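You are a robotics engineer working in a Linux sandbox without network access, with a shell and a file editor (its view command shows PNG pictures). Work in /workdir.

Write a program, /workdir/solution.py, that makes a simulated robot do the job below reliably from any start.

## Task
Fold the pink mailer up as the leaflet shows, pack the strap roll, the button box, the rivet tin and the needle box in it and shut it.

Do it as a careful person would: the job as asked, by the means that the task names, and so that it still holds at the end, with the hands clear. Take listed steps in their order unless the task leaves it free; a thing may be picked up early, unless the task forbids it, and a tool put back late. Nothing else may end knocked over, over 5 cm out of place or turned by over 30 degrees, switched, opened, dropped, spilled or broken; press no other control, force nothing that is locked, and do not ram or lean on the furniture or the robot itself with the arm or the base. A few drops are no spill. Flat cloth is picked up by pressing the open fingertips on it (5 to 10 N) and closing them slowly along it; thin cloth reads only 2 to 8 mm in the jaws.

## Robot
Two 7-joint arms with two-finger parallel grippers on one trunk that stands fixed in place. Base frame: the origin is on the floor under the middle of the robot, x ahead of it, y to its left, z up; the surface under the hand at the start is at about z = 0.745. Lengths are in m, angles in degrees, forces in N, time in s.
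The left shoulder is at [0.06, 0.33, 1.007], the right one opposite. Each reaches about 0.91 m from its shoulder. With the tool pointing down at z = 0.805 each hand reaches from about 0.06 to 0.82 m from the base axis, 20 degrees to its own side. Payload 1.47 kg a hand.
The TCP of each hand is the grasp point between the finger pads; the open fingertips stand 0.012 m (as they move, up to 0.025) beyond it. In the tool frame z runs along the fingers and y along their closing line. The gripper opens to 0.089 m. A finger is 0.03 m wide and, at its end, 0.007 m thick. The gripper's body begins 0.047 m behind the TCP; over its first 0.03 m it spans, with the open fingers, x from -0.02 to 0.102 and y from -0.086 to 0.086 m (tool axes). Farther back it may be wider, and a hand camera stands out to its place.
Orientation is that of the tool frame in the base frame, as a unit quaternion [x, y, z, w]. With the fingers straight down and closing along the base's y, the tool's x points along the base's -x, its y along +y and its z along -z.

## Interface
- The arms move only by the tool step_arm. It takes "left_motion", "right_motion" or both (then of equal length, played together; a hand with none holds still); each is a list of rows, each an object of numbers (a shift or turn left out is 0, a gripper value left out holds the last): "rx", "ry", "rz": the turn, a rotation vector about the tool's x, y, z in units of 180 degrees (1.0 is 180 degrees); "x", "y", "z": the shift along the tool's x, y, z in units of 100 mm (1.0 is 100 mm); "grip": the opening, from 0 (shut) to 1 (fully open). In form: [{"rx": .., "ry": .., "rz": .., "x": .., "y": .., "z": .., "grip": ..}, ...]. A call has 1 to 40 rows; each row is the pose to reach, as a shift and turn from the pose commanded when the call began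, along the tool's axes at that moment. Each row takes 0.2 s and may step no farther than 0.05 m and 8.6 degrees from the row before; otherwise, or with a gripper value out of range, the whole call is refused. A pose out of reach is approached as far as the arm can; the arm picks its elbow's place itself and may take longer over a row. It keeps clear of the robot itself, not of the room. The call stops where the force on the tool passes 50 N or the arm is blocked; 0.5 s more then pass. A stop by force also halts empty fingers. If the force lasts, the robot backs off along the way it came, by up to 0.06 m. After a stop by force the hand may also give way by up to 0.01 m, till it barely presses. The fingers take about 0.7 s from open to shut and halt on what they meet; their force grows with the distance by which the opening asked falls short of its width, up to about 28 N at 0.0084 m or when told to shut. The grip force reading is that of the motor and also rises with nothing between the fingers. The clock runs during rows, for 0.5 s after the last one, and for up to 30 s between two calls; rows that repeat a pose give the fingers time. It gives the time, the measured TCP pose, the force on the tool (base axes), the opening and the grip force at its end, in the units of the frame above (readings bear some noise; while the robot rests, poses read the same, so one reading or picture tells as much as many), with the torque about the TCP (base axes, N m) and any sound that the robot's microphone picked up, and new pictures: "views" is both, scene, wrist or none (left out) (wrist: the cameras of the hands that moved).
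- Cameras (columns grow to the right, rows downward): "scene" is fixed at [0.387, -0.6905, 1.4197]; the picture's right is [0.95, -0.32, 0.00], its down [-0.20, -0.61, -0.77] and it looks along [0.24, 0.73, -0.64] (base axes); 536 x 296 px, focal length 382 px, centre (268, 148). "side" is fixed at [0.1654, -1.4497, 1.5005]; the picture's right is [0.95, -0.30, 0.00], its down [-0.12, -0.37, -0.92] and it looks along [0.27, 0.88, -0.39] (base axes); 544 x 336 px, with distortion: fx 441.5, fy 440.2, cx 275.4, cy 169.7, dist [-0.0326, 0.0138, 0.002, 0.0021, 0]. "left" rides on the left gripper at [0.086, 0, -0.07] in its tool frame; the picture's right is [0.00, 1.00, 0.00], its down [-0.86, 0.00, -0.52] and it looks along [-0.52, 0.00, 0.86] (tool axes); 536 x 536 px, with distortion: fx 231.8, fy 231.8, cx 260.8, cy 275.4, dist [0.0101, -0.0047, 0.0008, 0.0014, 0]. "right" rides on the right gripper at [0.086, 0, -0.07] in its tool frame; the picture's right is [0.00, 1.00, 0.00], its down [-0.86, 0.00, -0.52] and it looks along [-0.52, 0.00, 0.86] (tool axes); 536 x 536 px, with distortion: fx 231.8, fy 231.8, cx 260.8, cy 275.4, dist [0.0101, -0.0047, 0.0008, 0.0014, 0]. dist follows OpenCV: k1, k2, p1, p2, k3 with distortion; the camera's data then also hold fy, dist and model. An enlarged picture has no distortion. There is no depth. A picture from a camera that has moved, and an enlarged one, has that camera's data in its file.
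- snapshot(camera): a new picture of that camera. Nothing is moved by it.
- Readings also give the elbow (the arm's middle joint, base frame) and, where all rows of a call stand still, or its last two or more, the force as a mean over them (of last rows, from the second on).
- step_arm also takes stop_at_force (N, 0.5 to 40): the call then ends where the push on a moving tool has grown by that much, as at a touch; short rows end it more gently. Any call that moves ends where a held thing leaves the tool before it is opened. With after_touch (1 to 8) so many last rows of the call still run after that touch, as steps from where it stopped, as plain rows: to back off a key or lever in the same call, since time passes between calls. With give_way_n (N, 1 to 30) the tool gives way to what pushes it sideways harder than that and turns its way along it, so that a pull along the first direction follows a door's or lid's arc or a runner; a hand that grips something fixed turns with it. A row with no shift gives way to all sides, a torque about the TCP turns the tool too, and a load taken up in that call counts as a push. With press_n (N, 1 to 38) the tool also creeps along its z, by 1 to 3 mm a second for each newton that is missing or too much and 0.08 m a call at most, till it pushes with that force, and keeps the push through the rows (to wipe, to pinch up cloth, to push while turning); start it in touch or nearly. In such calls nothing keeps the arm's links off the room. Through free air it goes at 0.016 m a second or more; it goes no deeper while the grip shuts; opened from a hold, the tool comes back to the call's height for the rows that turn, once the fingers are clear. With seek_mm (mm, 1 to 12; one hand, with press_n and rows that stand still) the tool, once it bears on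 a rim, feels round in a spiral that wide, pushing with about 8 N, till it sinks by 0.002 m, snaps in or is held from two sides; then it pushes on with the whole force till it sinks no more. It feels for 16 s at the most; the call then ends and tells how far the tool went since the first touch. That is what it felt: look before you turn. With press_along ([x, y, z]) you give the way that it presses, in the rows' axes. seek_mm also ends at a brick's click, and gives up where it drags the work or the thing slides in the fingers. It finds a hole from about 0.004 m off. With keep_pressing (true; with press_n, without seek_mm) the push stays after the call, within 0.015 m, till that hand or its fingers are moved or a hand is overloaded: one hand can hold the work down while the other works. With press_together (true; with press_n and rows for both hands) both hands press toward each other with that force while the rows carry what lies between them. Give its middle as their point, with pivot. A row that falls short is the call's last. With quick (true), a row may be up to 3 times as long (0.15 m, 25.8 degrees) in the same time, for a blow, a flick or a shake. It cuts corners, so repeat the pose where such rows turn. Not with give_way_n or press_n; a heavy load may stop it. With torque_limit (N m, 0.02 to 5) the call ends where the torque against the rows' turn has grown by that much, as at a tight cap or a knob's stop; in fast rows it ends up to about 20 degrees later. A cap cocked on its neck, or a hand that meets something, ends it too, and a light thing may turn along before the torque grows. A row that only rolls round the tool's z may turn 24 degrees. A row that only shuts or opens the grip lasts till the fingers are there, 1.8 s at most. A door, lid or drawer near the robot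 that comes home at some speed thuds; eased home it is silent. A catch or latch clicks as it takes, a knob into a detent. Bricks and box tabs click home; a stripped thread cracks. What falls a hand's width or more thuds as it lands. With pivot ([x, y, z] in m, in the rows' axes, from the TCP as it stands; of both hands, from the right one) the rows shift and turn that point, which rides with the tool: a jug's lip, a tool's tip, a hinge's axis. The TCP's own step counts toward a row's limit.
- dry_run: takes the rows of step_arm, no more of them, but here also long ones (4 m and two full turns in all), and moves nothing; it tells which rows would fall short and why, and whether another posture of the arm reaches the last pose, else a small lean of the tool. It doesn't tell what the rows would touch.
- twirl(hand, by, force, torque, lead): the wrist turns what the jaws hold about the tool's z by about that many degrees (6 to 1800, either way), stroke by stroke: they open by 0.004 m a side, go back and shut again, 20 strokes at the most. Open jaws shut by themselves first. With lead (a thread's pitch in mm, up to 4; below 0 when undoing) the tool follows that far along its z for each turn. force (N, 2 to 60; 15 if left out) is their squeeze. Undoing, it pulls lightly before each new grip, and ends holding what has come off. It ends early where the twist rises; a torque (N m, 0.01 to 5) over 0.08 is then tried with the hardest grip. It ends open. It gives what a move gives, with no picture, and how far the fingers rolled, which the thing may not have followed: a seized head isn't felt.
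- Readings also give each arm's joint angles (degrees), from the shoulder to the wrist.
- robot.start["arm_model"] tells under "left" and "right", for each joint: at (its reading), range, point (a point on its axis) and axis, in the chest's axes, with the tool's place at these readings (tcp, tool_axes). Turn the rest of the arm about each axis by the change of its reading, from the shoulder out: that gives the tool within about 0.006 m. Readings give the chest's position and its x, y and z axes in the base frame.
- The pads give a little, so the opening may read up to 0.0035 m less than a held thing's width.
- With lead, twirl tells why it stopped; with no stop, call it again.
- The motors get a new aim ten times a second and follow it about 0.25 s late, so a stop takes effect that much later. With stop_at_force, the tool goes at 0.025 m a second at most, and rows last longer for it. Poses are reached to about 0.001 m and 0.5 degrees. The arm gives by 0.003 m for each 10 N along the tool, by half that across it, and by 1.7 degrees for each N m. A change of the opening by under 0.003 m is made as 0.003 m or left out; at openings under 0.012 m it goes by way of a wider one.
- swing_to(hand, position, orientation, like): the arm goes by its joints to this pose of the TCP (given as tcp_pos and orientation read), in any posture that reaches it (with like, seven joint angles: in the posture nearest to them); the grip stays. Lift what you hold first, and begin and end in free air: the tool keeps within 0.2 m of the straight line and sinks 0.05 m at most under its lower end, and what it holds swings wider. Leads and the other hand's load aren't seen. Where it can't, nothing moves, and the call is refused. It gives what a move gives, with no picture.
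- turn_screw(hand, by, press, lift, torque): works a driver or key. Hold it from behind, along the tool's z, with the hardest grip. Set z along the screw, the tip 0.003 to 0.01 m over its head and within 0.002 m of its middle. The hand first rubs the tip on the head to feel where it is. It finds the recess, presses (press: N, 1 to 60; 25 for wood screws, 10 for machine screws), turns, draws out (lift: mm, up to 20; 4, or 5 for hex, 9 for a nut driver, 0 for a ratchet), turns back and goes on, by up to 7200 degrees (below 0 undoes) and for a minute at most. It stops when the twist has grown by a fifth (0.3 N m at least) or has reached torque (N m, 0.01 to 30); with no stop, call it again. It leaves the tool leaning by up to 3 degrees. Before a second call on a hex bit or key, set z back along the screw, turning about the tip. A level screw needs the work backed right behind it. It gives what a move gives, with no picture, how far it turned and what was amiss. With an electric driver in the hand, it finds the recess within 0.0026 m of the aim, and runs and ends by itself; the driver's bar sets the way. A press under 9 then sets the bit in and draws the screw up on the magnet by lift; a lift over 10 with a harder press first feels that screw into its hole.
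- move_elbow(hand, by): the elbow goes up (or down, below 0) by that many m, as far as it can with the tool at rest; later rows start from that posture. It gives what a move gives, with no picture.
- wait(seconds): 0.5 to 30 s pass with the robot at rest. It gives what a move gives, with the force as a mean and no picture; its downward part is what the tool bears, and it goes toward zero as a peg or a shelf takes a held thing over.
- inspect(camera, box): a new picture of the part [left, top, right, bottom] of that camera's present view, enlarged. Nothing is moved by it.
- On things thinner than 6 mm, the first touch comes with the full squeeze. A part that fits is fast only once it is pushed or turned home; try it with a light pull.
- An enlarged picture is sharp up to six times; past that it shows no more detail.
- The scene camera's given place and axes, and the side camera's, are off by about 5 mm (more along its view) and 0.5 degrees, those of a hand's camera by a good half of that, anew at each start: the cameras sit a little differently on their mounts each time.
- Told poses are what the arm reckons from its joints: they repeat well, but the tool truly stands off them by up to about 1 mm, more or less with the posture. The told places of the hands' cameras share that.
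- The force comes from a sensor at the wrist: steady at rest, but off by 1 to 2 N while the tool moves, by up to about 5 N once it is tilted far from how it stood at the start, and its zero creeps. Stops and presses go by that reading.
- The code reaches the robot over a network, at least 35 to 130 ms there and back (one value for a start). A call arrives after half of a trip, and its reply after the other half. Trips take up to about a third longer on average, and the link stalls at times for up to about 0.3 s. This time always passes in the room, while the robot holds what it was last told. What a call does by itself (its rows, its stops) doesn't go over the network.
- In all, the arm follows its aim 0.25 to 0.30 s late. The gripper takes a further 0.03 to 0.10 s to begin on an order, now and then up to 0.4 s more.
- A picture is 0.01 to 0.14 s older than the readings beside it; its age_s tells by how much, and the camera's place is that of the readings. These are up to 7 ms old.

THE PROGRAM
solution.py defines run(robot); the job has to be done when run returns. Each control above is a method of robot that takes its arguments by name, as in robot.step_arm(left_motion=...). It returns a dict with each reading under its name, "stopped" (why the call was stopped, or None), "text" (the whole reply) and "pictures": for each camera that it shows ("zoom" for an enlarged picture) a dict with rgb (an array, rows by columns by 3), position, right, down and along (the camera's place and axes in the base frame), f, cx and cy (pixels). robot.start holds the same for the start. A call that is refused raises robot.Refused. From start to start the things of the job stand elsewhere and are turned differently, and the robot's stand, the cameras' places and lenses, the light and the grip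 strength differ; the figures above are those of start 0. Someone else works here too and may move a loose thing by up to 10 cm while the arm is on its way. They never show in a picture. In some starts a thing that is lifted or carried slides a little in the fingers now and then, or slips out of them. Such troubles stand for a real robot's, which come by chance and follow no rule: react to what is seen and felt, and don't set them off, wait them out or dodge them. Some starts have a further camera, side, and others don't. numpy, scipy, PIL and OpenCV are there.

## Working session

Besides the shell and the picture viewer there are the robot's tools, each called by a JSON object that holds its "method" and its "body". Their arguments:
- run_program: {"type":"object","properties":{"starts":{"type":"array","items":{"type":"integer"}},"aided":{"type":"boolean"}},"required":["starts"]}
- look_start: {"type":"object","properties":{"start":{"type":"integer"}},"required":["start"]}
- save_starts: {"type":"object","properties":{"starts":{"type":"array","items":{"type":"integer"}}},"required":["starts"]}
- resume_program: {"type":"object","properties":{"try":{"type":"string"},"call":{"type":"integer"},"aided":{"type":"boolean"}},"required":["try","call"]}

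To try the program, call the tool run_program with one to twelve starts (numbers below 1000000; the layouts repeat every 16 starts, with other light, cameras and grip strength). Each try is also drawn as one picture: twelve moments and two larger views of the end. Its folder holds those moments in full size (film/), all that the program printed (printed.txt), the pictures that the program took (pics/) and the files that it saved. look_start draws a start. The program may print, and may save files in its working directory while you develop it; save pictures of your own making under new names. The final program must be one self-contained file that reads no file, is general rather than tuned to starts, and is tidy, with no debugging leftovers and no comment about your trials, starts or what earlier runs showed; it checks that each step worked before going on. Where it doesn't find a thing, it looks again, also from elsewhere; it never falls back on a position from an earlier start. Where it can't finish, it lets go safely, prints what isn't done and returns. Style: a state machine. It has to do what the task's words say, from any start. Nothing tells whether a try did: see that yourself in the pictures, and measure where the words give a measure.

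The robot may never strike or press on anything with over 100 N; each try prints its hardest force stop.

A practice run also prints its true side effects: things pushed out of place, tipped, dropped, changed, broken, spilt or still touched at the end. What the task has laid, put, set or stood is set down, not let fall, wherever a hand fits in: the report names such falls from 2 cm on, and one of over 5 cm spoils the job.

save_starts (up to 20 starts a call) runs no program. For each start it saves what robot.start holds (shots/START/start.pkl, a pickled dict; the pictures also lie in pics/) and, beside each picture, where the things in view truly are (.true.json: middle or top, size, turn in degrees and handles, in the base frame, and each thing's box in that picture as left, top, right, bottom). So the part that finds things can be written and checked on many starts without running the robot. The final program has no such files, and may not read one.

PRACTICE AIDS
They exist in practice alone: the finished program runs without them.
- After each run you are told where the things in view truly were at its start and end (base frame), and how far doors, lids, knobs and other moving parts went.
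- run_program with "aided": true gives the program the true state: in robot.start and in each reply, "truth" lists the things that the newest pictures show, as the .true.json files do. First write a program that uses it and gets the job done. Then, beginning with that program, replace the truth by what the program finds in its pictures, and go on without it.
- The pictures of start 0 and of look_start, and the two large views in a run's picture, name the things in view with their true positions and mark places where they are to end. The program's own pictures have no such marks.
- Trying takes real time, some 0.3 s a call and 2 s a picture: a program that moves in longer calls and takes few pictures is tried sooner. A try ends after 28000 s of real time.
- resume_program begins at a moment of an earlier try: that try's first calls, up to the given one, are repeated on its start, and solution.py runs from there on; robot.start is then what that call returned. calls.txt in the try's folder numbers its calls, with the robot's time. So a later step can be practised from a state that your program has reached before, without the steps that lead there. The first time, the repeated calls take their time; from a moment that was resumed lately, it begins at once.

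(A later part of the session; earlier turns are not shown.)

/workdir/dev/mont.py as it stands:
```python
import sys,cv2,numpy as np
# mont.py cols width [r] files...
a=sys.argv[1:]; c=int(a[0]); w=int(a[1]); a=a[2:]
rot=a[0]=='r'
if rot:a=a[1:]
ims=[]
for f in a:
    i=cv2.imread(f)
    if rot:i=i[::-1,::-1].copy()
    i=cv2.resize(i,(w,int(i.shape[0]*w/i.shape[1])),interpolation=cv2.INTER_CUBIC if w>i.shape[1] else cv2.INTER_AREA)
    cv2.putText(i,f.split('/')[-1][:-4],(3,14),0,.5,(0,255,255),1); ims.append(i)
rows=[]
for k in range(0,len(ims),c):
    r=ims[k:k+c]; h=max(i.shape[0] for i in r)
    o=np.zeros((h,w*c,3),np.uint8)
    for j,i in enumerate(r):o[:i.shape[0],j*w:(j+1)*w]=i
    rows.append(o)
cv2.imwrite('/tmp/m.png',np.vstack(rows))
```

{"method": "run_program", "body": {"starts": [0,3,5,6,9,10], "aided": true}}

```text
start 0: the program ran to its end; ended at 371 s after 201 calls; force stops 0; side effects: none; picture: runs/053_start0/film.png
truly, at the start (base frame, m): pink mailer middle [0.556, 0.065, 0.746], turned -90.0 degrees; strap roll middle [0.654, 0.399, 0.76], turned -93.0 degrees; pink mailer inside top [0.56, 0.065, 0.748], turned -90.0 degrees; button box middle [0.565, 0.408, 0.759], turned -99.0 degrees; rivet tin middle [0.653, -0.275, 0.759], turned -88.0 degrees; needle box middle [0.563, -0.274, 0.758], turned -93.0 degrees; pink mailer left front ear middle [0.464, 0.188, 0.746], turned to -0.0 degrees (shut 90.0, open 0.0); pink mailer front wall middle [0.463, 0.065, 0.746], turned to 0.0 degrees (shut 90.0, open 0.0); pink mailer left outer wall middle [0.556, 0.195, 0.746], turned to 0.0 degrees (shut 90.0, open 0.0); pink mailer left wall top middle [0.556, 0.23, 0.746], turned to 0.0 degrees (shut 90.0, open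 0.0); pink mailer right front ear middle [0.464, -0.057, 0.746], turned to -0.0 degrees (shut 90.0, open 0.0); pink mailer left inner wall middle [0.556, 0.264, 0.746], turned to 0.0 degrees (shut 90.0, open 0.0); pink mailer right inner wall middle [0.555, -0.134, 0.746], turned to 0.0 degrees (shut 90.0, open 0.0); pink mailer right wall top middle [0.556, -0.1, 0.746], turned to 0.0 degrees (shut 90.0, open 0.0); pink mailer right outer wall middle [0.556, -0.065, 0.746], turned to 0.0 degrees (shut 90.0, open 0.0); pink mailer left back ear middle [0.647, 0.187, 0.746], turned to 0.0 degrees (shut 90.0, open 0.0)
truly, at the end (base frame, m): pink mailer middle [0.488, 0.068, 0.746], turned -94.0 degrees; strap roll middle [0.521, 0.102, 0.758], turned -138.0 degrees; pink mailer inside top [0.492, 0.067, 0.748], turned -94.0 degrees; button box middle [0.47, 0.107, 0.757], turned 86.0 degrees; rivet tin middle [0.516, 0.032, 0.757], turned -50.0 degrees; needle box middle [0.469, 0.032, 0.756], turned -93.0 degrees; pink mailer right wall top middle [0.482, -0.027, 0.809], turned to 91.8 degrees (shut 90.0, open 0.0); pink mailer left wall top middle [0.495, 0.163, 0.809], turned to 92.6 degrees (shut 90.0, open 0.0); pink mailer right lid wing middle [0.543, -0.047, 0.87], turned to 1.3 degrees (shut 90.0, open 0.0); pink mailer left lid wing middle [0.558, 0.174, 0.87], turned to 0.1 degrees (shut 90.0, open 0.0); pink mailer right front ear middle [0.448, -0.025, 0.777], turned to 89.5 degrees (shut 90.0, open 0.0); pink mailer left front ear middle [0.461, 0.165, 0.777], turned to 89.5 degrees (shut 90.0, open 0.0); pink mailer right outer wall middle [0.482, -0.031, 0.778], turned to 89.6 degrees (shut 90.0, open 0.0); pink mailer left outer wall middle [0.495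, 0.166, 0.778], turned to 89.6 degrees (shut 90.0, open 0.0); pink mailer right inner wall middle [0.482, -0.024, 0.778], turned to 87.5 degrees (shut 90.0, open 0.0); pink mailer left inner wall middle [0.495, 0.159, 0.778], turned to 86.7 degrees (shut 90.0, open 0.0)
truly, parts that move: pink mailer left front ear turns from 90 (shut) to 0 (open) degrees: -0 at the start, -0.1 to 168.5 on the way, 89.5 at the end; pink mailer front wall turns from 90 (shut) to 0 (open) degrees: 0 at the start, 0 to 134.2 on the way, 89.2 at the end; pink mailer left outer wall turns from 90 (shut) to 0 (open) degrees: 0 at the start, 0 to 90.4 on the way, 89.6 at the end; pink mailer left wall top turns from 90 (shut) to 0 (open) degrees: 0 at the start, 0 to 99.3 on the way, 92.6 at the end; pink mailer right front ear turns from 90 (shut) to 0 (open) degrees: -0 at the start, -0.1 to 164.4 on the way, 89.5 at the end; pink mailer left inner wall turns from 90 (shut) to 0 (open) degrees: 0 at the start, 0 to 108.2 on the way, 86.7 at the end; pink mailer right inner wall turns from 90 (shut) to 0 (open) degrees: 0 at the start, 0 to 108.6 on the way, 87.5 at the end; pink mailer right wall top turns from 90 (shut) to 0 (open) degrees: 0 at the start, 0 to 93.1 on the way, 91.8 at the end
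   goal [495.          65.19438599 745.        ] 399.0

start 3: the program ran to its end; ended at 162 s after 85 calls; force stops 0; side effects: order box front is still touched; picture: runs/053_start3/film.png
truly, at the start (base frame, m): pink mailer middle [0.449, -0.065, 0.746], turned -57.0 degrees; strap roll middle [0.55, 0.288, 0.76], turned -72.0 degrees; pink mailer inside top [0.453, -0.063, 0.748], turned -57.0 degrees; button box middle [0.463, 0.264, 0.759], turned -77.0 degrees; rivet tin middle [0.552, -0.401, 0.759], turned -74.0 degrees; needle box middle [0.464, -0.421, 0.758], turned -80.0 degrees; pink mailer left back ear middle [0.461, 0.088, 0.746], turned to 0.0 degrees (shut 90.0, open 0.0); pink mailer left inner wall middle [0.342, 0.103, 0.746], turned to 0.0 degrees (shut 90.0, open 0.0); pink mailer left wall top middle [0.361, 0.074, 0.746], turned to 0.0 degrees (shut 90.0, open 0.0); pink mailer left lid wing middle [0.546, 0.128, 0.746], turned to 0.0 degrees (shut 90.0, open 0.0); pink mailer left outer wall middle [0.38, 0.045, 0.746], turned to 0.0 degrees (shut 90.0, open 0.0); trim tray middle [0.507, 0.276, 0.75], turned -74.0 degrees; pink mailer back wall middle [0.528, -0.015, 0.746], turned to -0.0 degrees (shut 90.0, open 0.0); pink mailer lid middle [0.605, 0.034, 0.746], turned to -0.0 degrees (shut 90.0, open 0.0); pink mailer left front ear middle [0.306, -0.011, 0.746], turned to -0.0 degrees (shut 90.0, open 0.0); pink mailer right front ear middle [0.438, -0.217, 0.746], turned to -0.0 degrees (shut 90.0, open 0.0)
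truly, at the end (base frame, m): pink mailer middle [0.494, -0.075, 0.747], turned -86.0 degrees; strap roll middle [0.55, 0.288, 0.76], turned -72.0 degrees; pink mailer inside top [0.498, -0.075, 0.748], turned -86.0 degrees; button box middle [0.463, 0.264, 0.759], turned -77.0 degrees; rivet tin middle [0.552, -0.401, 0.759], turned -74.0 degrees; needle box middle [0.464, -0.421, 0.758], turned -80.0 degrees; pink mailer right front ear middle [0.465, -0.174, 0.778], turned to 86.4 degrees (shut 90.0, open 0.0); pink mailer front wall middle [0.431, -0.079, 0.778], turned to 87.7 degrees (shut 90.0, open 0.0); pink mailer left wall top middle [0.482, 0.089, 0.747], turned to 0.1 degrees (shut 90.0, open 0.0); pink mailer left back ear middle [0.535, 0.025, 0.785], turned to 85.5 degrees (shut 90.0, open 0.0); pink mailer left outer wall middle [0.484, 0.055, 0.747], turned to 0.2 degrees (shut 90.0, open 0.0); pink mailer left inner wall middle [0.48, 0.124, 0.747], turned to 0.0 degrees (shut 90.0, open 0.0); pink mailer left front ear middle [0.422, 0.043, 0.777], turned to -0.2 degrees (shut 90.0, open 0.0); pink mailer left lid wing middle [0.596, 0.043, 0.86], turned to 0.1 degrees (shut 90.0, open 0.0); pink mailer right outer wall middle [0.503, -0.205, 0.747], turned to 0.2 degrees (shut 90.0, open 0.0); pink mailer right back ear middle [0.548, -0.169, 0.785], turned to 85.4 degrees (shut 90.0, open 0.0)
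truly, parts that move: pink mailer left back ear turns from 90 (shut) to 0 (open) degrees: 0 at the start, -11.2 to 158.4 on the way, 85.5 at the end; pink mailer left inner wall turns from 90 (shut) to 0 (open) degrees: 0 at the start, 0 to 0 on the way, 0 at the end; pink mailer left wall top turns from 90 (shut) to 0 (open) degrees: 0 at the start, 0 to 0.1 on the way, 0.1 at the end; pink mailer left lid wing turns from 90 (shut) to 0 (open) degrees: 0 at the start, 0 to 0.1 on the way, 0.1 at the end; pink mailer left outer wall turns from 90 (shut) to 0 (open) degrees: 0 at the start, 0 to 0.2 on the way, 0.2 at the end; pink mailer back wall turns from 90 (shut) to 0 (open) degrees: -0 at the start, -0.1 to 146.4 on the way, 65.9 at the end; pink mailer lid turns from 90 (shut) to 0 (open) degrees: -0 at the start, -0 to 0.1 on the way, 0.1 at the end; pink mailer left front ear turns from 90 (shut) to 0 (open) degrees: -0 at the start, -0.2 to -0 on the way, -0.2 at the end
   goal [495.         -70.63118096 745.        ] 300.0
   SHORT stopped in row 6 (left hand): the arm was blocked; the commanded pose is now the measured one [array([-53.,  61.,  75., 134.,  65.,  -2., -52.]), array([   4.,    6.,   17.,  144.,   48.,   30., -115.])] [array([0.8, 0.7, 0.8]), array([0.2, 0.3, 1.3])]
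TROUBLE a hand ran into something

start 5: the program ran to its end; ended at 392 s after 203 calls; force stops 0; side effects: none; picture: runs/053_start5/film.png
truly, at the start (base frame, m): pink mailer middle [0.588, 0.014, 0.746], turned -92.0 degrees; strap roll middle [0.653, 0.358, 0.76], turned -108.0 degrees; pink mailer inside top [0.592, 0.014, 0.748], turned -92.0 degrees; button box middle [0.569, 0.39, 0.759], turned -113.0 degrees; rivet tin middle [0.634, -0.345, 0.759], turned -98.0 degrees; needle box middle [0.546, -0.328, 0.758], turned -104.0 degrees; pink mailer right front ear middle [0.492, -0.105, 0.746], turned to -0.0 degrees (shut 90.0, open 0.0); pink mailer right wall top middle [0.582, -0.151, 0.746], turned to 0.0 degrees (shut 90.0, open 0.0); pink mailer right inner wall middle [0.581, -0.185, 0.746], turned to 0.0 degrees (shut 90.0, open 0.0); pink mailer right outer wall middle [0.583, -0.116, 0.746], turned to 0.0 degrees (shut 90.0, open 0.0); pink mailer front wall middle [0.495, 0.017, 0.746], turned to 0.0 degrees (shut 90.0, open 0.0); notions tray middle [0.59, -0.337, 0.75], turned -101.0 degrees; pink mailer right back ear middle [0.675, -0.112, 0.746], turned to 0.0 degrees (shut 90.0, open 0.0); pink mailer back wall middle [0.681, 0.01, 0.746], turned to -0.0 degrees (shut 90.0, open 0.0); pink mailer left front ear middle [0.501, 0.139, 0.746], turned to -0.0 degrees (shut 90.0, open 0.0); pink mailer left outer wall middle [0.592, 0.144, 0.746], turned to 0.0 degrees (shut 90.0, open 0.0)
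truly, at the end (base frame, m): pink mailer middle [0.49, 0.011, 0.746], turned -85.0 degrees; strap roll middle [0.516, 0.046, 0.758], turned -143.0 degrees; pink mailer inside top [0.494, 0.012, 0.748], turned -85.0 degrees; button box middle [0.466, 0.045, 0.757], turned 95.0 degrees; rivet tin middle [0.524, -0.017, 0.757], turned -53.0 degrees; needle box middle [0.48, -0.024, 0.756], turned -84.0 degrees; pink mailer left wall top middle [0.482, 0.106, 0.81], turned to 89.4 degrees (shut 90.0, open 0.0); pink mailer right wall top middle [0.499, -0.083, 0.81], turned to 89.1 degrees (shut 90.0, open 0.0); pink mailer left lid wing middle [0.542, 0.127, 0.87], turned to 1.3 degrees (shut 90.0, open 0.0); pink mailer right lid wing middle [0.563, -0.093, 0.87], turned to 0.0 degrees (shut 90.0, open 0.0); pink mailer left front ear middle [0.448, 0.103, 0.777], turned to 89.5 degrees (shut 90.0, open 0.0); pink mailer right front ear middle [0.465, -0.086, 0.777], turned to 89.5 degrees (shut 90.0, open 0.0); pink mailer left outer wall middle [0.482, 0.11, 0.778], turned to 89.6 degrees (shut 90.0, open 0.0); pink mailer right outer wall middle [0.499, -0.087, 0.778], turned to 89.6 degrees (shut 90.0, open 0.0); pink mailer left inner wall middle [0.482, 0.103, 0.779], turned to 90.0 degrees (shut 90.0, open 0.0); pink mailer right inner wall middle [0.499, -0.08, 0.779], turned to 90.2 degrees (shut 90.0, open 0.0)
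truly, parts that move: pink mailer right front ear turns from 90 (shut) to 0 (open) degrees: -0 at the start, -0.1 to 165.7 on the way, 89.5 at the end; pink mailer right wall top turns from 90 (shut) to 0 (open) degrees: 0 at the start, 0 to 98.3 on the way, 89.1 at the end; pink mailer right inner wall turns from 90 (shut) to 0 (open) degrees: 0 at the start, 0 to 108.8 on the way, 90.2 at the end; pink mailer right outer wall turns from 90 (shut) to 0 (open) degrees: 0 at the start, 0 to 90.4 on the way, 89.6 at the end; pink mailer front wall turns from 90 (shut) to 0 (open) degrees: 0 at the start, 0 to 134.1 on the way, 89.2 at the end; pink mailer right back ear turns from 90 (shut) to 0 (open) degrees: 0 at the start, -23 to 152.9 on the way, 89.5 at the end; pink mailer back wall turns from 90 (shut) to 0 (open) degrees: -0 at the start, -0.2 to 146 on the way, 89.2 at the end; pink mailer left front ear turns from 90 (shut) to 0 (open) degrees: -0 at the start, -0.1 to 164.4 on the way, 89.5 at the end
   goal [495.          16.79449722 745.        ] 399.0

start 6: the program ran to its end; ended at 378 s after 203 calls; force stops 0; side effects: none; picture: runs/053_start6/film.png
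truly, at the start (base frame, m): pink mailer middle [0.579, -0.148, 0.746], turned -99.0 degrees; strap roll middle [0.643, 0.185, 0.76], turned -94.0 degrees; pink mailer inside top [0.583, -0.148, 0.748], turned -99.0 degrees; button box middle [0.554, 0.195, 0.759], turned -100.0 degrees; rivet tin middle [0.635, -0.505, 0.759], turned -113.0 degrees; needle box middle [0.555, -0.466, 0.758], turned -119.0 degrees; pink mailer right front ear middle [0.469, -0.254, 0.746], turned to -0.0 degrees (shut 90.0, open 0.0); pink mailer left front ear middle [0.508, -0.012, 0.746], turned to -0.0 degrees (shut 90.0, open 0.0); pink mailer left inner wall middle [0.61, 0.049, 0.746], turned to 0.0 degrees (shut 90.0, open 0.0); pink mailer right wall top middle [0.553, -0.31, 0.746], turned to 0.0 degrees (shut 90.0, open 0.0); pink mailer right outer wall middle [0.558, -0.276, 0.746], turned to 0.0 degrees (shut 90.0, open 0.0); trim tray middle [0.598, 0.19, 0.75], turned -97.0 degrees; pink mailer right inner wall middle [0.547, -0.344, 0.746], turned to 0.0 degrees (shut 90.0, open 0.0); pink mailer left wall top middle [0.605, 0.015, 0.746], turned to 0.0 degrees (shut 90.0, open 0.0); pink mailer front wall middle [0.487, -0.133, 0.746], turned to 0.0 degrees (shut 90.0, open 0.0); pink mailer left outer wall middle [0.599, -0.019, 0.746], turned to 0.0 degrees (shut 90.0, open 0.0)
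truly, at the end (base frame, m): pink mailer middle [0.486, -0.135, 0.746], turned -84.0 degrees; strap roll middle [0.509, -0.095, 0.758], turned -130.0 degrees; pink mailer inside top [0.49, -0.135, 0.748], turned -84.0 degrees; button box middle [0.458, -0.099, 0.757], turned 95.0 degrees; rivet tin middle [0.52, -0.164, 0.757], turned -67.0 degrees; needle box middle [0.475, -0.17, 0.756], turned -84.0 degrees; pink mailer right wall top middle [0.495, -0.23, 0.809], turned to 93.8 degrees (shut 90.0, open 0.0); pink mailer right lid wing middle [0.559, -0.239, 0.87], turned to 0.1 degrees (shut 90.0, open 0.0); pink mailer left wall top middle [0.477, -0.041, 0.81], turned to 85.2 degrees (shut 90.0, open 0.0); pink mailer left lid wing middle [0.537, -0.019, 0.87], turned to 1.4 degrees (shut 90.0, open 0.0); pink mailer right front ear middle [0.461, -0.233, 0.777], turned to 89.5 degrees (shut 90.0, open 0.0); pink mailer left front ear middle [0.442, -0.044, 0.777], turned to 89.5 degrees (shut 90.0, open 0.0); pink mailer right outer wall middle [0.495, -0.233, 0.778], turned to 89.6 degrees (shut 90.0, open 0.0); pink mailer left outer wall middle [0.476, -0.037, 0.778], turned to 89.6 degrees (shut 90.0, open 0.0); pink mailer right inner wall middle [0.495, -0.226, 0.778], turned to 85.5 degrees (shut 90.0, open 0.0); pink mailer left inner wall middle [0.477, -0.044, 0.779], turned to 94.1 degrees (shut 90.0, open 0.0)
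truly, parts that move: pink mailer right front ear turns from 90 (shut) to 0 (open) degrees: -0 at the start, -0 to 167.6 on the way, 89.5 at the end; pink mailer left front ear turns from 90 (shut) to 0 (open) degrees: -0 at the start, -0 to 164.7 on the way, 89.5 at the end; pink mailer left inner wall turns from 90 (shut) to 0 (open) degrees: 0 at the start, 0 to 108.5 on the way, 94.1 at the end; pink mailer right wall top turns from 90 (shut) to 0 (open) degrees: 0 at the start, 0 to 99.4 on the way, 93.8 at the end; pink mailer right outer wall turns from 90 (shut) to 0 (open) degrees: 0 at the start, 0 to 90.4 on the way, 89.6 at the end; pink mailer right inner wall turns from 90 (shut) to 0 (open) degrees: 0 at the start, 0 to 108.8 on the way, 85.5 at the end; pink mailer left wall top turns from 90 (shut) to 0 (open) degrees: 0 at the start, 0 to 92.9 on the way, 85.2 at the end; pink mailer front wall turns from 90 (shut) to 0 (open) degrees: 0 at the start, 0 to 134 on the way, 89.2 at the end
   goal [ 495.         -129.35887519  745.        ] 399.0

start 9: the program ran to its end; ended at 377 s after 201 calls; force stops 0; side effects: none; picture: runs/053_start9/film.png
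truly, at the start (base frame, m): pink mailer middle [0.522, 0.032, 0.746], turned -119.0 degrees; strap roll middle [0.614, 0.369, 0.76], turned -83.0 degrees; pink mailer inside top [0.526, 0.03, 0.748], turned -119.0 degrees; button box middle [0.525, 0.363, 0.759], turned -88.0 degrees; rivet tin middle [0.596, -0.335, 0.759], turned -94.0 degrees; needle box middle [0.507, -0.325, 0.758], turned -99.0 degrees; pink mailer left front ear middle [0.502, 0.184, 0.746], turned to -0.0 degrees (shut 90.0, open 0.0); pink mailer right inner wall middle [0.425, -0.142, 0.746], turned to 0.0 degrees (shut 90.0, open 0.0); pink mailer right wall top middle [0.442, -0.112, 0.746], turned to 0.0 degrees (shut 90.0, open 0.0); pink mailer front wall middle [0.442, 0.078, 0.746], turned to 0.0 degrees (shut 90.0, open 0.0); pink mailer right outer wall middle [0.459, -0.081, 0.746], turned to 0.0 degrees (shut 90.0, open 0.0); pink mailer left outer wall middle [0.586, 0.146, 0.746], turned to 0.0 degrees (shut 90.0, open 0.0); pink mailer left wall top middle [0.603, 0.176, 0.746], turned to 0.0 degrees (shut 90.0, open 0.0); pink mailer right back ear middle [0.543, -0.119, 0.746], turned to 0.0 degrees (shut 90.0, open 0.0); pink mailer left inner wall middle [0.62, 0.206, 0.746], turned to 0.0 degrees (shut 90.0, open 0.0); pink mailer right front ear middle [0.383, -0.03, 0.746], turned to -0.0 degrees (shut 90.0, open 0.0)
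truly, at the end (base frame, m): pink mailer middle [0.48, 0.015, 0.746], turned -88.0 degrees; strap roll middle [0.508, 0.055, 0.758], turned -121.0 degrees; pink mailer inside top [0.484, 0.015, 0.748], turned -88.0 degrees; button box middle [0.455, 0.051, 0.757], turned 92.0 degrees; rivet tin middle [0.51, -0.016, 0.757], turned -59.0 degrees; needle box middle [0.466, -0.02, 0.756], turned -88.0 degrees; pink mailer right wall top middle [0.483, -0.08, 0.809], turned to 92.8 degrees (shut 90.0, open 0.0); pink mailer left wall top middle [0.477, 0.11, 0.81], turned to 89.1 degrees (shut 90.0, open 0.0); pink mailer right lid wing middle [0.546, -0.093, 0.87], turned to 0.5 degrees (shut 90.0, open 0.0); pink mailer left lid wing middle [0.539, 0.127, 0.87], turned to 1.3 degrees (shut 90.0, open 0.0); pink mailer right front ear middle [0.449, -0.081, 0.777], turned to 89.5 degrees (shut 90.0, open 0.0); pink mailer left front ear middle [0.443, 0.109, 0.777], turned to 89.5 degrees (shut 90.0, open 0.0); pink mailer right outer wall middle [0.483, -0.084, 0.778], turned to 89.6 degrees (shut 90.0, open 0.0); pink mailer left outer wall middle [0.477, 0.113, 0.778], turned to 89.6 degrees (shut 90.0, open 0.0); pink mailer right inner wall middle [0.483, -0.076, 0.778], turned to 86.5 degrees (shut 90.0, open 0.0); pink mailer left inner wall middle [0.477, 0.106, 0.779], turned to 90.2 degrees (shut 90.0, open 0.0)
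truly, parts that move: pink mailer left front ear turns from 90 (shut) to 0 (open) degrees: -0 at the start, -0 to 164.7 on the way, 89.5 at the end; pink mailer right inner wall turns from 90 (shut) to 0 (open) degrees: 0 at the start, 0 to 108.1 on the way, 86.5 at the end; pink mailer right wall top turns from 90 (shut) to 0 (open) degrees: 0 at the start, 0 to 99.1 on the way, 92.8 at the end; pink mailer front wall turns from 90 (shut) to 0 (open) degrees: 0 at the start, 0 to 133.8 on the way, 89.2 at the end; pink mailer right outer wall turns from 90 (shut) to 0 (open) degrees: 0 at the start, 0 to 90.4 on the way, 89.6 at the end; pink mailer left outer wall turns from 90 (shut) to 0 (open) degrees: 0 at the start, 0 to 90.5 on the way, 89.6 at the end; pink mailer left wall top turns from 90 (shut) to 0 (open) degrees: 0 at the start, 0 to 98 on the way, 89.1 at the end; pink mailer right back ear turns from 90 (shut) to 0 (open) degrees: 0 at the start, -23.7 to 149.2 on the way, 89.5 at the end
   goal [495.          20.00648314 745.        ] 348.0

start 10: the program ran to its end; ended at 215 s after 115 calls; force stops 1, the hardest at 54 N; side effects: order box front is still touched; order box left roll is still touched; picture: runs/053_start10/film.png
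truly, at the start (base frame, m): pink mailer middle [0.395, 0.012, 0.746], turned -97.0 degrees; strap roll middle [0.51, 0.338, 0.76], turned -92.0 degrees; pink mailer inside top [0.399, 0.011, 0.748], turned -97.0 degrees; button box middle [0.421, 0.345, 0.759], turned -97.0 degrees; rivet tin middle [0.495, -0.32, 0.759], turned -92.0 degrees; needle box middle [0.406, -0.312, 0.758], turned -97.0 degrees; pink mailer right inner wall middle [0.37, -0.186, 0.746], turned to 0.0 degrees (shut 90.0, open 0.0); pink mailer right wall top middle [0.374, -0.152, 0.746], turned to 0.0 degrees (shut 90.0, open 0.0); pink mailer right back ear middle [0.47, -0.121, 0.746], turned to 0.0 degrees (shut 90.0, open 0.0); pink mailer right outer wall middle [0.378, -0.117, 0.746], turned to 0.0 degrees (shut 90.0, open 0.0); notions tray middle [0.45, -0.316, 0.75], turned -95.0 degrees; pink mailer right lid wing middle [0.565, -0.121, 0.746], turned to 0.0 degrees (shut 90.0, open 0.0); pink mailer right front ear middle [0.288, -0.098, 0.746], turned to -0.0 degrees (shut 90.0, open 0.0); pink mailer left outer wall middle [0.412, 0.141, 0.746], turned to 0.0 degrees (shut 90.0, open 0.0); pink mailer left front ear middle [0.32, 0.145, 0.746], turned to -0.0 degrees (shut 90.0, open 0.0); pink mailer back wall middle [0.487, 0.0, 0.746], turned to -0.0 degrees (shut 90.0, open 0.0)
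truly, at the end (base frame, m): pink mailer middle [0.46, 0.004, 0.747], turned -85.0 degrees; strap roll middle [0.51, 0.338, 0.76], turned -92.0 degrees; pink mailer inside top [0.464, 0.004, 0.748], turned -85.0 degrees; button box middle [0.421, 0.345, 0.759], turned -97.0 degrees; rivet tin middle [0.495, -0.32, 0.759], turned -92.0 degrees; needle box middle [0.406, -0.312, 0.758], turned -97.0 degrees; pink mailer left wall top middle [0.453, 0.098, 0.809], turned to 93.0 degrees (shut 90.0, open 0.0); pink mailer right front ear middle [0.433, -0.093, 0.777], turned to 91.8 degrees (shut 90.0, open 0.0); pink mailer left front ear middle [0.418, 0.096, 0.777], turned to 89.7 degrees (shut 90.0, open 0.0); pink mailer front wall middle [0.398, -0.001, 0.778], turned to 88.4 degrees (shut 90.0, open 0.0); pink mailer left inner wall middle [0.453, 0.095, 0.778], turned to 86.3 degrees (shut 90.0, open 0.0); pink mailer left outer wall middle [0.452, 0.102, 0.778], turned to 89.7 degrees (shut 90.0, open 0.0); pink mailer left back ear middle [0.488, 0.101, 0.778], turned to 89.6 degrees (shut 90.0, open 0.0); pink mailer left lid wing middle [0.516, 0.119, 0.87], turned to 1.4 degrees (shut 90.0, open 0.0); pink mailer right back ear middle [0.503, -0.092, 0.778], turned to 82.3 degrees (shut 90.0, open 0.0); pink mailer right outer wall middle [0.47, -0.126, 0.747], turned to 0.2 degrees (shut 90.0, open 0.0)
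truly, parts that move: pink mailer right inner wall turns from 90 (shut) to 0 (open) degrees: 0 at the start, 0 to 0 on the way, 0 at the end; pink mailer right wall top turns from 90 (shut) to 0 (open) degrees: 0 at the start, 0 to 0.1 on the way, 0.1 at the end; pink mailer right back ear turns from 90 (shut) to 0 (open) degrees: 0 at the start, -23.5 to 152.3 on the way, 82.3 at the end; pink mailer right outer wall turns from 90 (shut) to 0 (open) degrees: 0 at the start, 0 to 2.1 on the way, 0.2 at the end; pink mailer right lid wing turns from 90 (shut) to 0 (open) degrees: 0 at the start, 0 to 0.1 on the way, 0.1 at the end; pink mailer right front ear turns from 90 (shut) to 0 (open) degrees: -0 at the start, -0 to 169.1 on the way, 91.8 at the end; pink mailer left outer wall turns from 90 (shut) to 0 (open) degrees: 0 at the start, 0 to 90.4 on the way, 89.7 at the end; pink mailer left front ear turns from 90 (shut) to 0 (open) degrees: -0 at the start, -0.1 to 165.4 on the way, 89.7 at the end
   goal [464.          11.69177621 745.        ] 249.0
   SHORT stopped in row 8 (left hand): the force on the tool passed its limit at 54 N (the readings are from after the stop); the commanded pose is now the measured one [array([114.,   3., -79., 143.,  -9.,  28.,  48.]), array([  39.,    7.,   -4.,  143.,   55.,   26., -110.])] [array([-1.8,  0.4,  5.1]), array([-1.1, -0.6,  0.9])]
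TROUBLE a hand ran into something
```

```bash
cd /workdir; for s in 0 5 6 9; do echo == $s; grep -E 'level|squeezed|dragged|pressed|item|set down|in box|==' runs/053_start$s/log.txt | sed -E 's/\| f=.*\| L/| L/; s/\| [a-z]+=.*\| L/| L/; s/np.float64//g; s/array//g' | cut -c1-170; done
```

```text
== 0
== survey 0.0
== front_wall 4.0
17 level 0.0 |  | 556 65 746 y0 t0 | L 0.2 -0.4 -0.5 R -0.8 -0.9 3.6 
== place 40.5
== back_wall 53.1
== ears 107.9
== sides 168.8
199 squeezed w 20.4 | L 0.5 -0.9 -2.7 R -1.0 1.3 8.3 
202 squeezed w 9.6 | L 0.5 2.6 -0.3 R -0.7 -1.2 2.5 
204 dragged | L 1.4 2.6 -1.0 R -8.1 -8.1 22.9 
209 pressed | L 1.4 1.1 -2.4 R -7.9 -5.5 25.3 heard: click, click
242 squeezed w 23.3 | L -3.1 -6.9 11.0 R 0.2 2.5 2.3 
245 squeezed w 9.2 | L 0.3 -0.2 3.8 R -0.4 1.5 2.5 
247 dragged | L -8.8 4.2 26.1 R 0.6 1.8 2.3 
252 pressed | L -11.1 5.0 29.6 R 1.3 0.2 1.4 heard: click, click
== pack 256.8
== fetch 256.8
262 item button box (([562.2, 407.9, 750. ]), -9) e 1.5[[0.565, 0.408, 0.759]] | L -0.4 0.1 0.5 R -0.3 0.2 -0.4 
263 item button box (([562.5, 408.5, 750. ]), -9) e 1.4[[0.565, 0.408, 0.759]] | L -0.3 0.5 0.6 R -0.3 0.2 -0.5 
== stow 268.9
277 set down True 0.0 | L 0.2 0.5 1.2 R -0.5 0.3 -0.7 
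== pack 281.9
== fetch 281.9
289 item needle box (([ 563.3, -273.3,  750. ]), -3) e 0.8[[0.563, -0.274, 0.758]] | L -0.5 0.0 0.8 R 0.0 0.0 -1.0 
292 item needle box (([ 563.4, -273.3,  750. ]), -3) e 0.8[[0.563, -0.274, 0.758]] | L -0.3 0.1 0.4 R 0.0 0.2 -0.5 
== stow 298.1
306 set down True 0.1 | L -0.3 0.0 0.5 R 0.0 -0.1 -0.2 
== pack 310.9
== fetch 310.9
317 item strap roll (([654.9, 399.4, 750. ]), 13) e 0.6[[0.654, 0.399, 0.76]] | L -0.7 0.0 0.2 R 0.0 0.0 -0.2 
318 item strap roll (([654.8, 399.3, 750. ]), 8) e 0.5[[0.654, 0.399, 0.76]] | L -0.6 0.2 0.5 R -0.1 0.3 -0.4 
== stow 324.5
331 set down True 0.3 | L -0.4 0.4 1.0 R -0.2 0.4 -0.7 
== pack 335.0
== fetch 335.0
341 item rivet tin (([ 653.2, -273.3,  750. ]), 1) e 0.2[[0.653, -0.275, 0.759]] | L -0.5 0.2 0.0 R -0.2 0.2 -0.3 
343 item rivet tin (([ 652.4, -273.1,  750. ]), -1) e 0.3[[0.653, -0.275, 0.759]] | L -0.7 0.5 0.7 R -0.4 0.0 -0.4 
== stow 348.9
355 set down True 4.1 | L -0.8 0.1 0.4 R -1.2 0.1 0.4 
== pack 361.6
== check_contents 361.6
368 in box button box [-20.1  39.5   3. ] 1.5[([-18.,  39.,  12.])] | L -0.5 0.8 0.7 R -0.6 0.3 -0.3 
368 in box needle box [-15.9 -34.7   3. ] 2.1[([-15., -36.,  11.])] | L -0.5 0.8 0.7 R -0.6 0.3 -0.3 
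368 in box strap roll [32.  38.1  3. ] 1.7[([33., 37., 13.])] | L -0.5 0.8 0.7 R -0.6 0.3 -0.3 
368 in box rivet tin [ 27.  -31.7   3. ] 3.7[([ 32., -33.,  12.])] | L -0.5 0.8 0.7 R -0.6 0.3 -0.3 
== 5
== survey 0.0
== front_wall 9.7
22 level 0.1 |  | 588 14 746 y-2 t0 | L 0.3 -0.1 3.2 R 0.0 -0.6 0.2 
== place 48.5
== back_wall 62.2
== ears 122.4
== sides 189.8
221 squeezed w 20.4 | L -0.5 -6.5 9.2 R 0.3 1.4 2.3 
225 squeezed w 9.2 | L 0.2 -1.6 3.5 R 0.3 1.3 2.4 
227 dragged | L -6.6 3.8 20.7 R 0.8 1.6 2.7 heard: click, click
232 pressed | L -8.6 5.8 28.4 R 1.0 -1.5 2.0 
267 squeezed w 21.2 | L 1.0 -2.9 2.9 R -1.9 5.8 9.3 
270 squeezed w 9.2 | L 1.1 -2.2 2.4 R -1.6 0.4 3.7 
272 dragged | L 0.9 -2.2 3.9 R -7.6 -3.1 20.9 
277 pressed | L 1.9 -0.1 2.2 R -9.8 -5.0 26.0 heard: click, click
== pack 282.2
== fetch 282.2
284 item button box (([568.4, 391.3, 750. ]), -23) e 1.3[[0.569, 0.39, 0.759]] | L 0.3 -0.2 0.3 R 0.1 -0.5 0.5 
287 item button box (([568.3, 390.8, 750. ]), -23) e 1.2[[0.569, 0.39, 0.759]] | L 0.2 0.2 0.6 R -0.2 -0.4 0.2 
== stow 292.7
301 set down True -0.7 | L 0.1 0.1 1.0 R 0.1 -0.4 0.2 
== pack 305.7
== fetch 305.7
312 item needle box (([ 546.8, -329.1,  750. ]), -13) e 0.9[[0.546, -0.328, 0.758]] | L 0.4 0.0 0.4 R 0.5 -0.4 0.5 
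314 item needle box (([ 547.1, -328.9,  750. ]), -14) e 0.8[[0.546, -0.328, 0.758]] | L 0.0 0.1 0.1 R -0.2 -0.9 0.9 
== stow 319.5
326 set down True 0.9 | L -0.1 0.2 0.2 R 0.4 -0.4 0.5 
== pack 330.9
== fetch 330.9
337 item strap roll (([654.2, 359.1, 750. ]), 3) e 0.6[[0.653, 0.358, 0.76]] | L 0.4 0.3 0.7 R 0.2 -0.6 0.5 
339 item strap roll (([653.9, 359.2, 750. ]), 3) e 0.5[[0.653, 0.358, 0.76]] | L 0.3 0.1 0.1 R 0.2 0.0 0.2 
== stow 345.9
353 set down True -0.1 | L 0.0 0.0 0.9 R 0.4 -0.2 0.2 
== pack 356.9
== fetch 356.9
364 item rivet tin (([ 635.1, -345. ,  750. ]), -4) e 0.2[[0.634, -0.345, 0.759]] | L 0.4 0.3 0.4 R 0.3 0.1 0.5 
365 item rivet tin (([ 634.6, -344.1,  750. ]), 1) e 0.3[[0.634, -0.345, 0.759]] | L 0.1 0.2 0.5 R 0.1 0.3 0.8 
== stow 371.0
377 set down True 6.7 | L 0.2 0.1 0.4 R -0.3 -0.9 0.9 
== pack 382.0
== check_contents 382.0
389 in box button box [-20.2  34.    3. ] 1.1[([-21.,  36.,  12.])] | L 0.4 0.1 0.2 R -0.1 -0.5 0.5 
389 in box needle box [-12.4 -36.2   3. ] 2.2[([-14., -34.,  11.])] | L 0.4 0.1 0.2 R -0.1 -0.5 0.5 
389 in box strap roll [30.3 30.8  3. ] 0.7[([29., 32., 13.])] | L 0.4 0.1 0.2 R -0.1 -0.5 0.5 
389 in box rivet tin [ 24.5 -35.3   3. ] 4.7[([ 31., -32.,  12.])] | L 0.4 0.1 0.2 R -0.1 -0.5 0.5 
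== 6
== survey 0.0
== front_wall 3.8
14 level -0.6 |  | 579 -148 746 y-9 t0 | L 0.1 0.0 2.7 R 0.3 0.3 -0.2 
== place 39.3
== back_wall 52.8
== ears 108.8
== sides 170.1
201 squeezed w 18.9 | L -1.1 -3.5 7.9 R 0.5 1.3 2.3 
205 squeezed w 9.2 | L 0.7 -1.4 3.4 R 0.4 1.6 2.4 
207 dragged | L -7.8 6.6 22.8 R 1.5 0.9 1.5 
212 pressed | L -7.2 7.5 23.1 R 1.9 -0.5 0.7 heard: click, click
246 squeezed w 22.9 | L 0.1 -0.3 2.2 R -4.0 4.8 17.0 
249 squeezed w 19.2 | L 0.0 -0.5 1.2 R -1.7 1.6 8.1 
252 squeezed w 9.6 | L -0.6 2.6 3.0 R 0.9 -1.7 3.3 
254 dragged | L 0.8 2.5 1.9 R -11.2 -5.7 30.4 
259 pressed | L 1.5 -1.1 1.2 R -12.7 -1.5 31.9 heard: click, click
== pack 264.4
== fetch 264.4
267 item button box (([554.6, 197.1, 750. ]), -9) e 1.8[[0.554, 0.195, 0.759]] | L -0.7 -0.5 -0.3 R 0.5 0.2 -0.1 
268 item button box (([554.2, 197.1, 750. ]), -9) e 1.6[[0.554, 0.195, 0.759]] | L 0.3 -0.2 0.1 R 0.4 0.3 0.2 
== stow 274.3
283 set down True -0.5 | L 0.0 -0.2 0.6 R 0.2 0.4 -0.3 
== pack 288.6
== fetch 288.6
295 item needle box (([ 552.5, -465.7,  750. ]), -29) e 0.7[[0.555, -0.466, 0.758]] | L -0.2 0.2 -0.1 R 0.1 0.4 0.1 
296 item needle box (([ 552.4, -465.7,  750. ]), -29) e 0.7[[0.555, -0.466, 0.758]] | L -0.2 0.0 -0.1 R 0.5 0.4 -0.1 
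== stow 302.4
308 set down True 0.0 | L -0.1 0.2 0.0 R 0.2 0.5 0.5 
== pack 313.1
== fetch 313.1
318 item strap roll (([644.8, 186.4, 750. ]), 25) e 0.8[[0.643, 0.185, 0.76]] | L -0.2 0.6 0.1 R 0.3 0.5 0.2 
321 item strap roll (([643.5, 185.3, 750. ]), 11) e 1.0[[0.643, 0.185, 0.76]] | L -0.3 0.5 0.2 R 0.4 0.8 0.2 
== stow 326.5
334 set down True -0.3 | L -0.4 0.7 0.0 R 0.4 0.9 0.2 
== pack 339.8
== fetch 339.8
347 item rivet tin (([ 634.7, -505.4,  750. ]), 2) e 0.2[[0.635, -0.505, 0.759]] | L -0.4 0.0 0.0 R 0.3 0.8 -0.1 
348 item rivet tin (([ 634.6, -504.4,  750. ]), -3) e 0.3[[0.635, -0.505, 0.759]] | L -0.2 0.0 -0.1 R 0.4 1.0 0.1 
== stow 354.1
362 set down True 0.1 | L -0.4 0.1 -0.1 R 0.4 1.1 0.3 
== pack 367.2
== check_contents 367.2
375 in box button box [-26.   36.9   3. ] 0.8[([-25.,  38.,  12.])] | L -0.5 0.1 -0.4 R 0.4 1.1 0.0 
375 in box needle box [-16.4 -35.8   3. ] 2.4[([-16., -34.,  11.])] | L -0.5 0.1 -0.4 R 0.4 1.1 0.0 
375 in box strap roll [24.5 36.8  3. ] 1.0[([26., 37., 13.])] | L -0.5 0.1 -0.4 R 0.4 1.1 0.0 
375 in box rivet tin [ 21.1 -36.7   3. ] 5.0[([ 29., -33.,  12.])] | L -0.5 0.1 -0.4 R 0.4 1.1 0.0 
== 9
== survey 0.0
== front_wall 4.1
16 level -0.3 |  | 522 32 746 y-29 t0 | L -0.8 0.4 4.4 R 0.0 0.1 -0.1 
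== place 41.3
== back_wall 56.0
== ears 115.0
== sides 179.5
212 squeezed w 20.5 | L -1.1 -5.9 10.1 R 0.3 2.8 2.9 
215 squeezed w 9.3 | L -1.4 -2.0 4.3 R -0.2 1.5 3.2 
217 dragged | L -8.4 3.5 25.5 R 0.2 1.8 2.7 
222 pressed | L -9.4 6.7 29.9 R 1.2 -0.8 1.4 heard: click, click
256 squeezed w 21.8 | L 0.6 -0.3 3.0 R -2.9 4.8 10.1 
259 squeezed w 9.6 | L -0.7 -0.3 2.8 R -0.3 -0.6 4.5 
261 dragged | L 0.6 -0.3 1.0 R -8.1 -6.2 23.3 
266 pressed | L 0.9 0.2 2.8 R -8.4 -6.2 27.2 heard: click, click
== pack 272.0
== fetch 272.0
275 item button box (([523.2, 363.7, 750. ]), 2) e 1.5[[0.525, 0.363, 0.759]] | L -0.5 -0.1 0.4 R -0.3 -0.2 0.1 
276 item button box (([523.4, 363.4, 750. ]), 2) e 1.5[[0.525, 0.363, 0.759]] | L -0.1 0.5 0.2 R 0.0 -0.2 0.3 
== stow 281.3
289 set down True -0.1 | L 0.0 0.1 0.1 R -0.1 -0.2 0.5 
== pack 294.1
== fetch 294.1
300 item needle box (([ 499.1, -300.8,  750. ]), -16) e 0.5[[0.5, -0.3, 0.758]] | L -0.6 0.0 0.1 R 0.3 0.1 0.4 
302 item needle box (([ 498.5, -300.5,  750. ]), -16) e 0.8[[0.5, -0.3, 0.758]] | L -0.4 0.0 0.0 R 0.0 -0.5 -0.2 
== stow 307.3
314 set down True -2.4 | L -0.1 -0.2 0.3 R 0.0 0.0 0.4 
== pack 317.3
== fetch 317.3
323 item strap roll (([615.2, 369.7, 750. ]), 33) e 0.7[[0.614, 0.369, 0.76]] | L -0.3 -0.3 0.4 R 0.2 0.0 0.1 
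324 item strap roll (([614.3, 368.9, 750. ]), 1) e 0.9[[0.614, 0.369, 0.76]] | L 0.1 0.3 0.8 R 0.0 -0.1 0.2 
== stow 329.8
336 set down True -1.3 | L -0.6 -0.5 0.0 R -0.2 -0.3 0.4 
== pack 341.1
== fetch 341.1
348 item rivet tin (([ 586.9, -321.4,  750. ]), 1) e 0.2[[0.587, -0.322, 0.759]] | L -0.6 -0.1 0.2 R 0.4 -0.2 0.7 
350 item rivet tin (([ 586.4, -321.2,  750. ]), -4) e 0.3[[0.587, -0.322, 0.759]] | L -0.3 -0.4 -0.1 R -0.2 -0.2 0.6 
== stow 356.3
364 set down True 2.2 | L -0.8 0.0 0.0 R 0.1 -0.3 0.7 
== pack 368.0
== check_contents 368.0
374 in box button box [-23.4  34.2   3. ] 0.6[([-23.,  36.,  12.])] | L -0.5 -0.1 -0.4 R 0.7 0.1 0.6 
374 in box needle box [-15.2 -37.    3. ] 2.2[([-15., -36.,  11.])] | L -0.5 -0.1 -0.4 R 0.7 0.1 0.6 
374 in box strap roll [29.3 36.5  3. ] 0.9[([30., 38., 13.])] | L -0.5 -0.1 -0.4 R 0.7 0.1 0.6 
374 in box rivet tin [ 22.1 -36.3   3. ] 4.0[([ 30., -33.,  12.])] | L -0.5 -0.1 -0.4 R 0.7 0.1 0.6 
```

```bash
cd /workdir; tail -5 runs/053_start3/log.txt | cut -c1-250; tail -12 runs/053_start3/calls.txt; tail -5 runs/053_start10/log.txt | cut -c1-250; tail -10 runs/053_start10/calls.txt; python3 dev/mont.py 3 440 $(ls runs/053_start3/pics/*.png | tail -3) $(ls runs/053_start10/pics/*.png | tail -3) runs/053_start3/film/11* runs/053_start10/film/11*
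```

```text
118 SEEN 497.6 -76.8 y4.1 b=83 f=88 lbe=-11 lfe=-1 rbe=4 rfe=-0 mis 0.00 | b=83 f=88 lbe=-11 | 494 -74 747 y4 t0 | L 0.2 -0.4 1.4 R 0.7 -0.4 0.0 
140 SEEN 496.5 -76.6 y4.1 b=78 f=88 lbe=-15 lfe=-1 rbe=85 rfe=89 mis 0.00 | b=70 f=88 lbe=-11 rfe=86 | 494 -75 747 y4 t0 | L 0.3 0.2 0.6 R 0.3 -0.5 -0.4 
146 SEEN 494.7 -75.1 y3.8 b=71 f=77 lbe=-11 lfe=-1 rbe=85 rfe=89 mis 0.00 | f=77 rbe=86 rfe=86 | 494 -76 746 y4 t0 | L 0.0 -0.3 0.0 R -0.2 0.2 0.6 
151 SEEN 495.5 -73.9 y3.9 b=71 f=88 lbe=-11 lfe=-0 rbe=85 rfe=89 mis 0.00 | b=71 f=88 rbe=85 rfe=86 | 494 -75 746 y4 t0 | L 0.1 -0.3 0.2 R -0.4 1.0 4.3 
162  | f=88 lbe=86 rbe=85 rfe=86 | 493 -75 747 y4 t0 | L 0.8 0.7 0.8 R 0.2 0.3 1.3 
74 149.6 s step_arm
75 150.6 s step_arm
76 150.7 s snapshot
77 152.2 s step_arm
78 153.2 s move_elbow
79 154.5 s step_arm
80 158.1 s step_arm
81 159.6 s wait
82 161.5 s step_arm
83 161.5 s snapshot
84 161.6 s snapshot
85 161.6 s snapshot
196 righted | b=87 f=88 lfe=90 rbe=82 rfe=92 Z b=32 li=70 rbe=32 | 459 4 746 y5 t0 | L 0.0 0.2 0.4 R -1.1 -1.7 4.6 
206 rolled | b=84 f=88 lbe=90 lfe=90 li=61 lo=90 lt=90 rbe=82 rfe=92 | 459 5 747 y5 t0 | L 0.2 -1.1 1.3 R 0.0 1.5 -0.8 
208 squeezed w 9.2 | f=88 lbe=90 lfe=90 li=109 lo=90 lt=72 rbe=82 rfe=92 | 460 4 747 y5 t0 | L 0.3 0.9 9.0 R 0.5 0.0 -0.3 
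210 dragged | f=88 lbe=90 lfe=90 li=100 lo=90 lt=81 rbe=82 rfe=92 | 460 3 747 y4 t0 | L -7.7 6.8 31.5 R 1.6 -0.9 -0.8 heard: click, click
215  | f=88 lbe=90 lfe=90 li=86 lo=90 lt=93 rbe=82 rfe=92 | 460 4 747 y5 t0 | L -1.8 0.4 5.1 R -1.1 -0.6 0.9 
106 198.4 s step_arm
107 202.2 s step_arm
108 206.2 s step_arm
109 208.2 s step_arm
110 210.2 s step_arm
111 212.9 s step_arm
112 215.0 s step_arm
113 215.1 s snapshot
114 215.2 s snapshot
115 215.2 s snapshot
```

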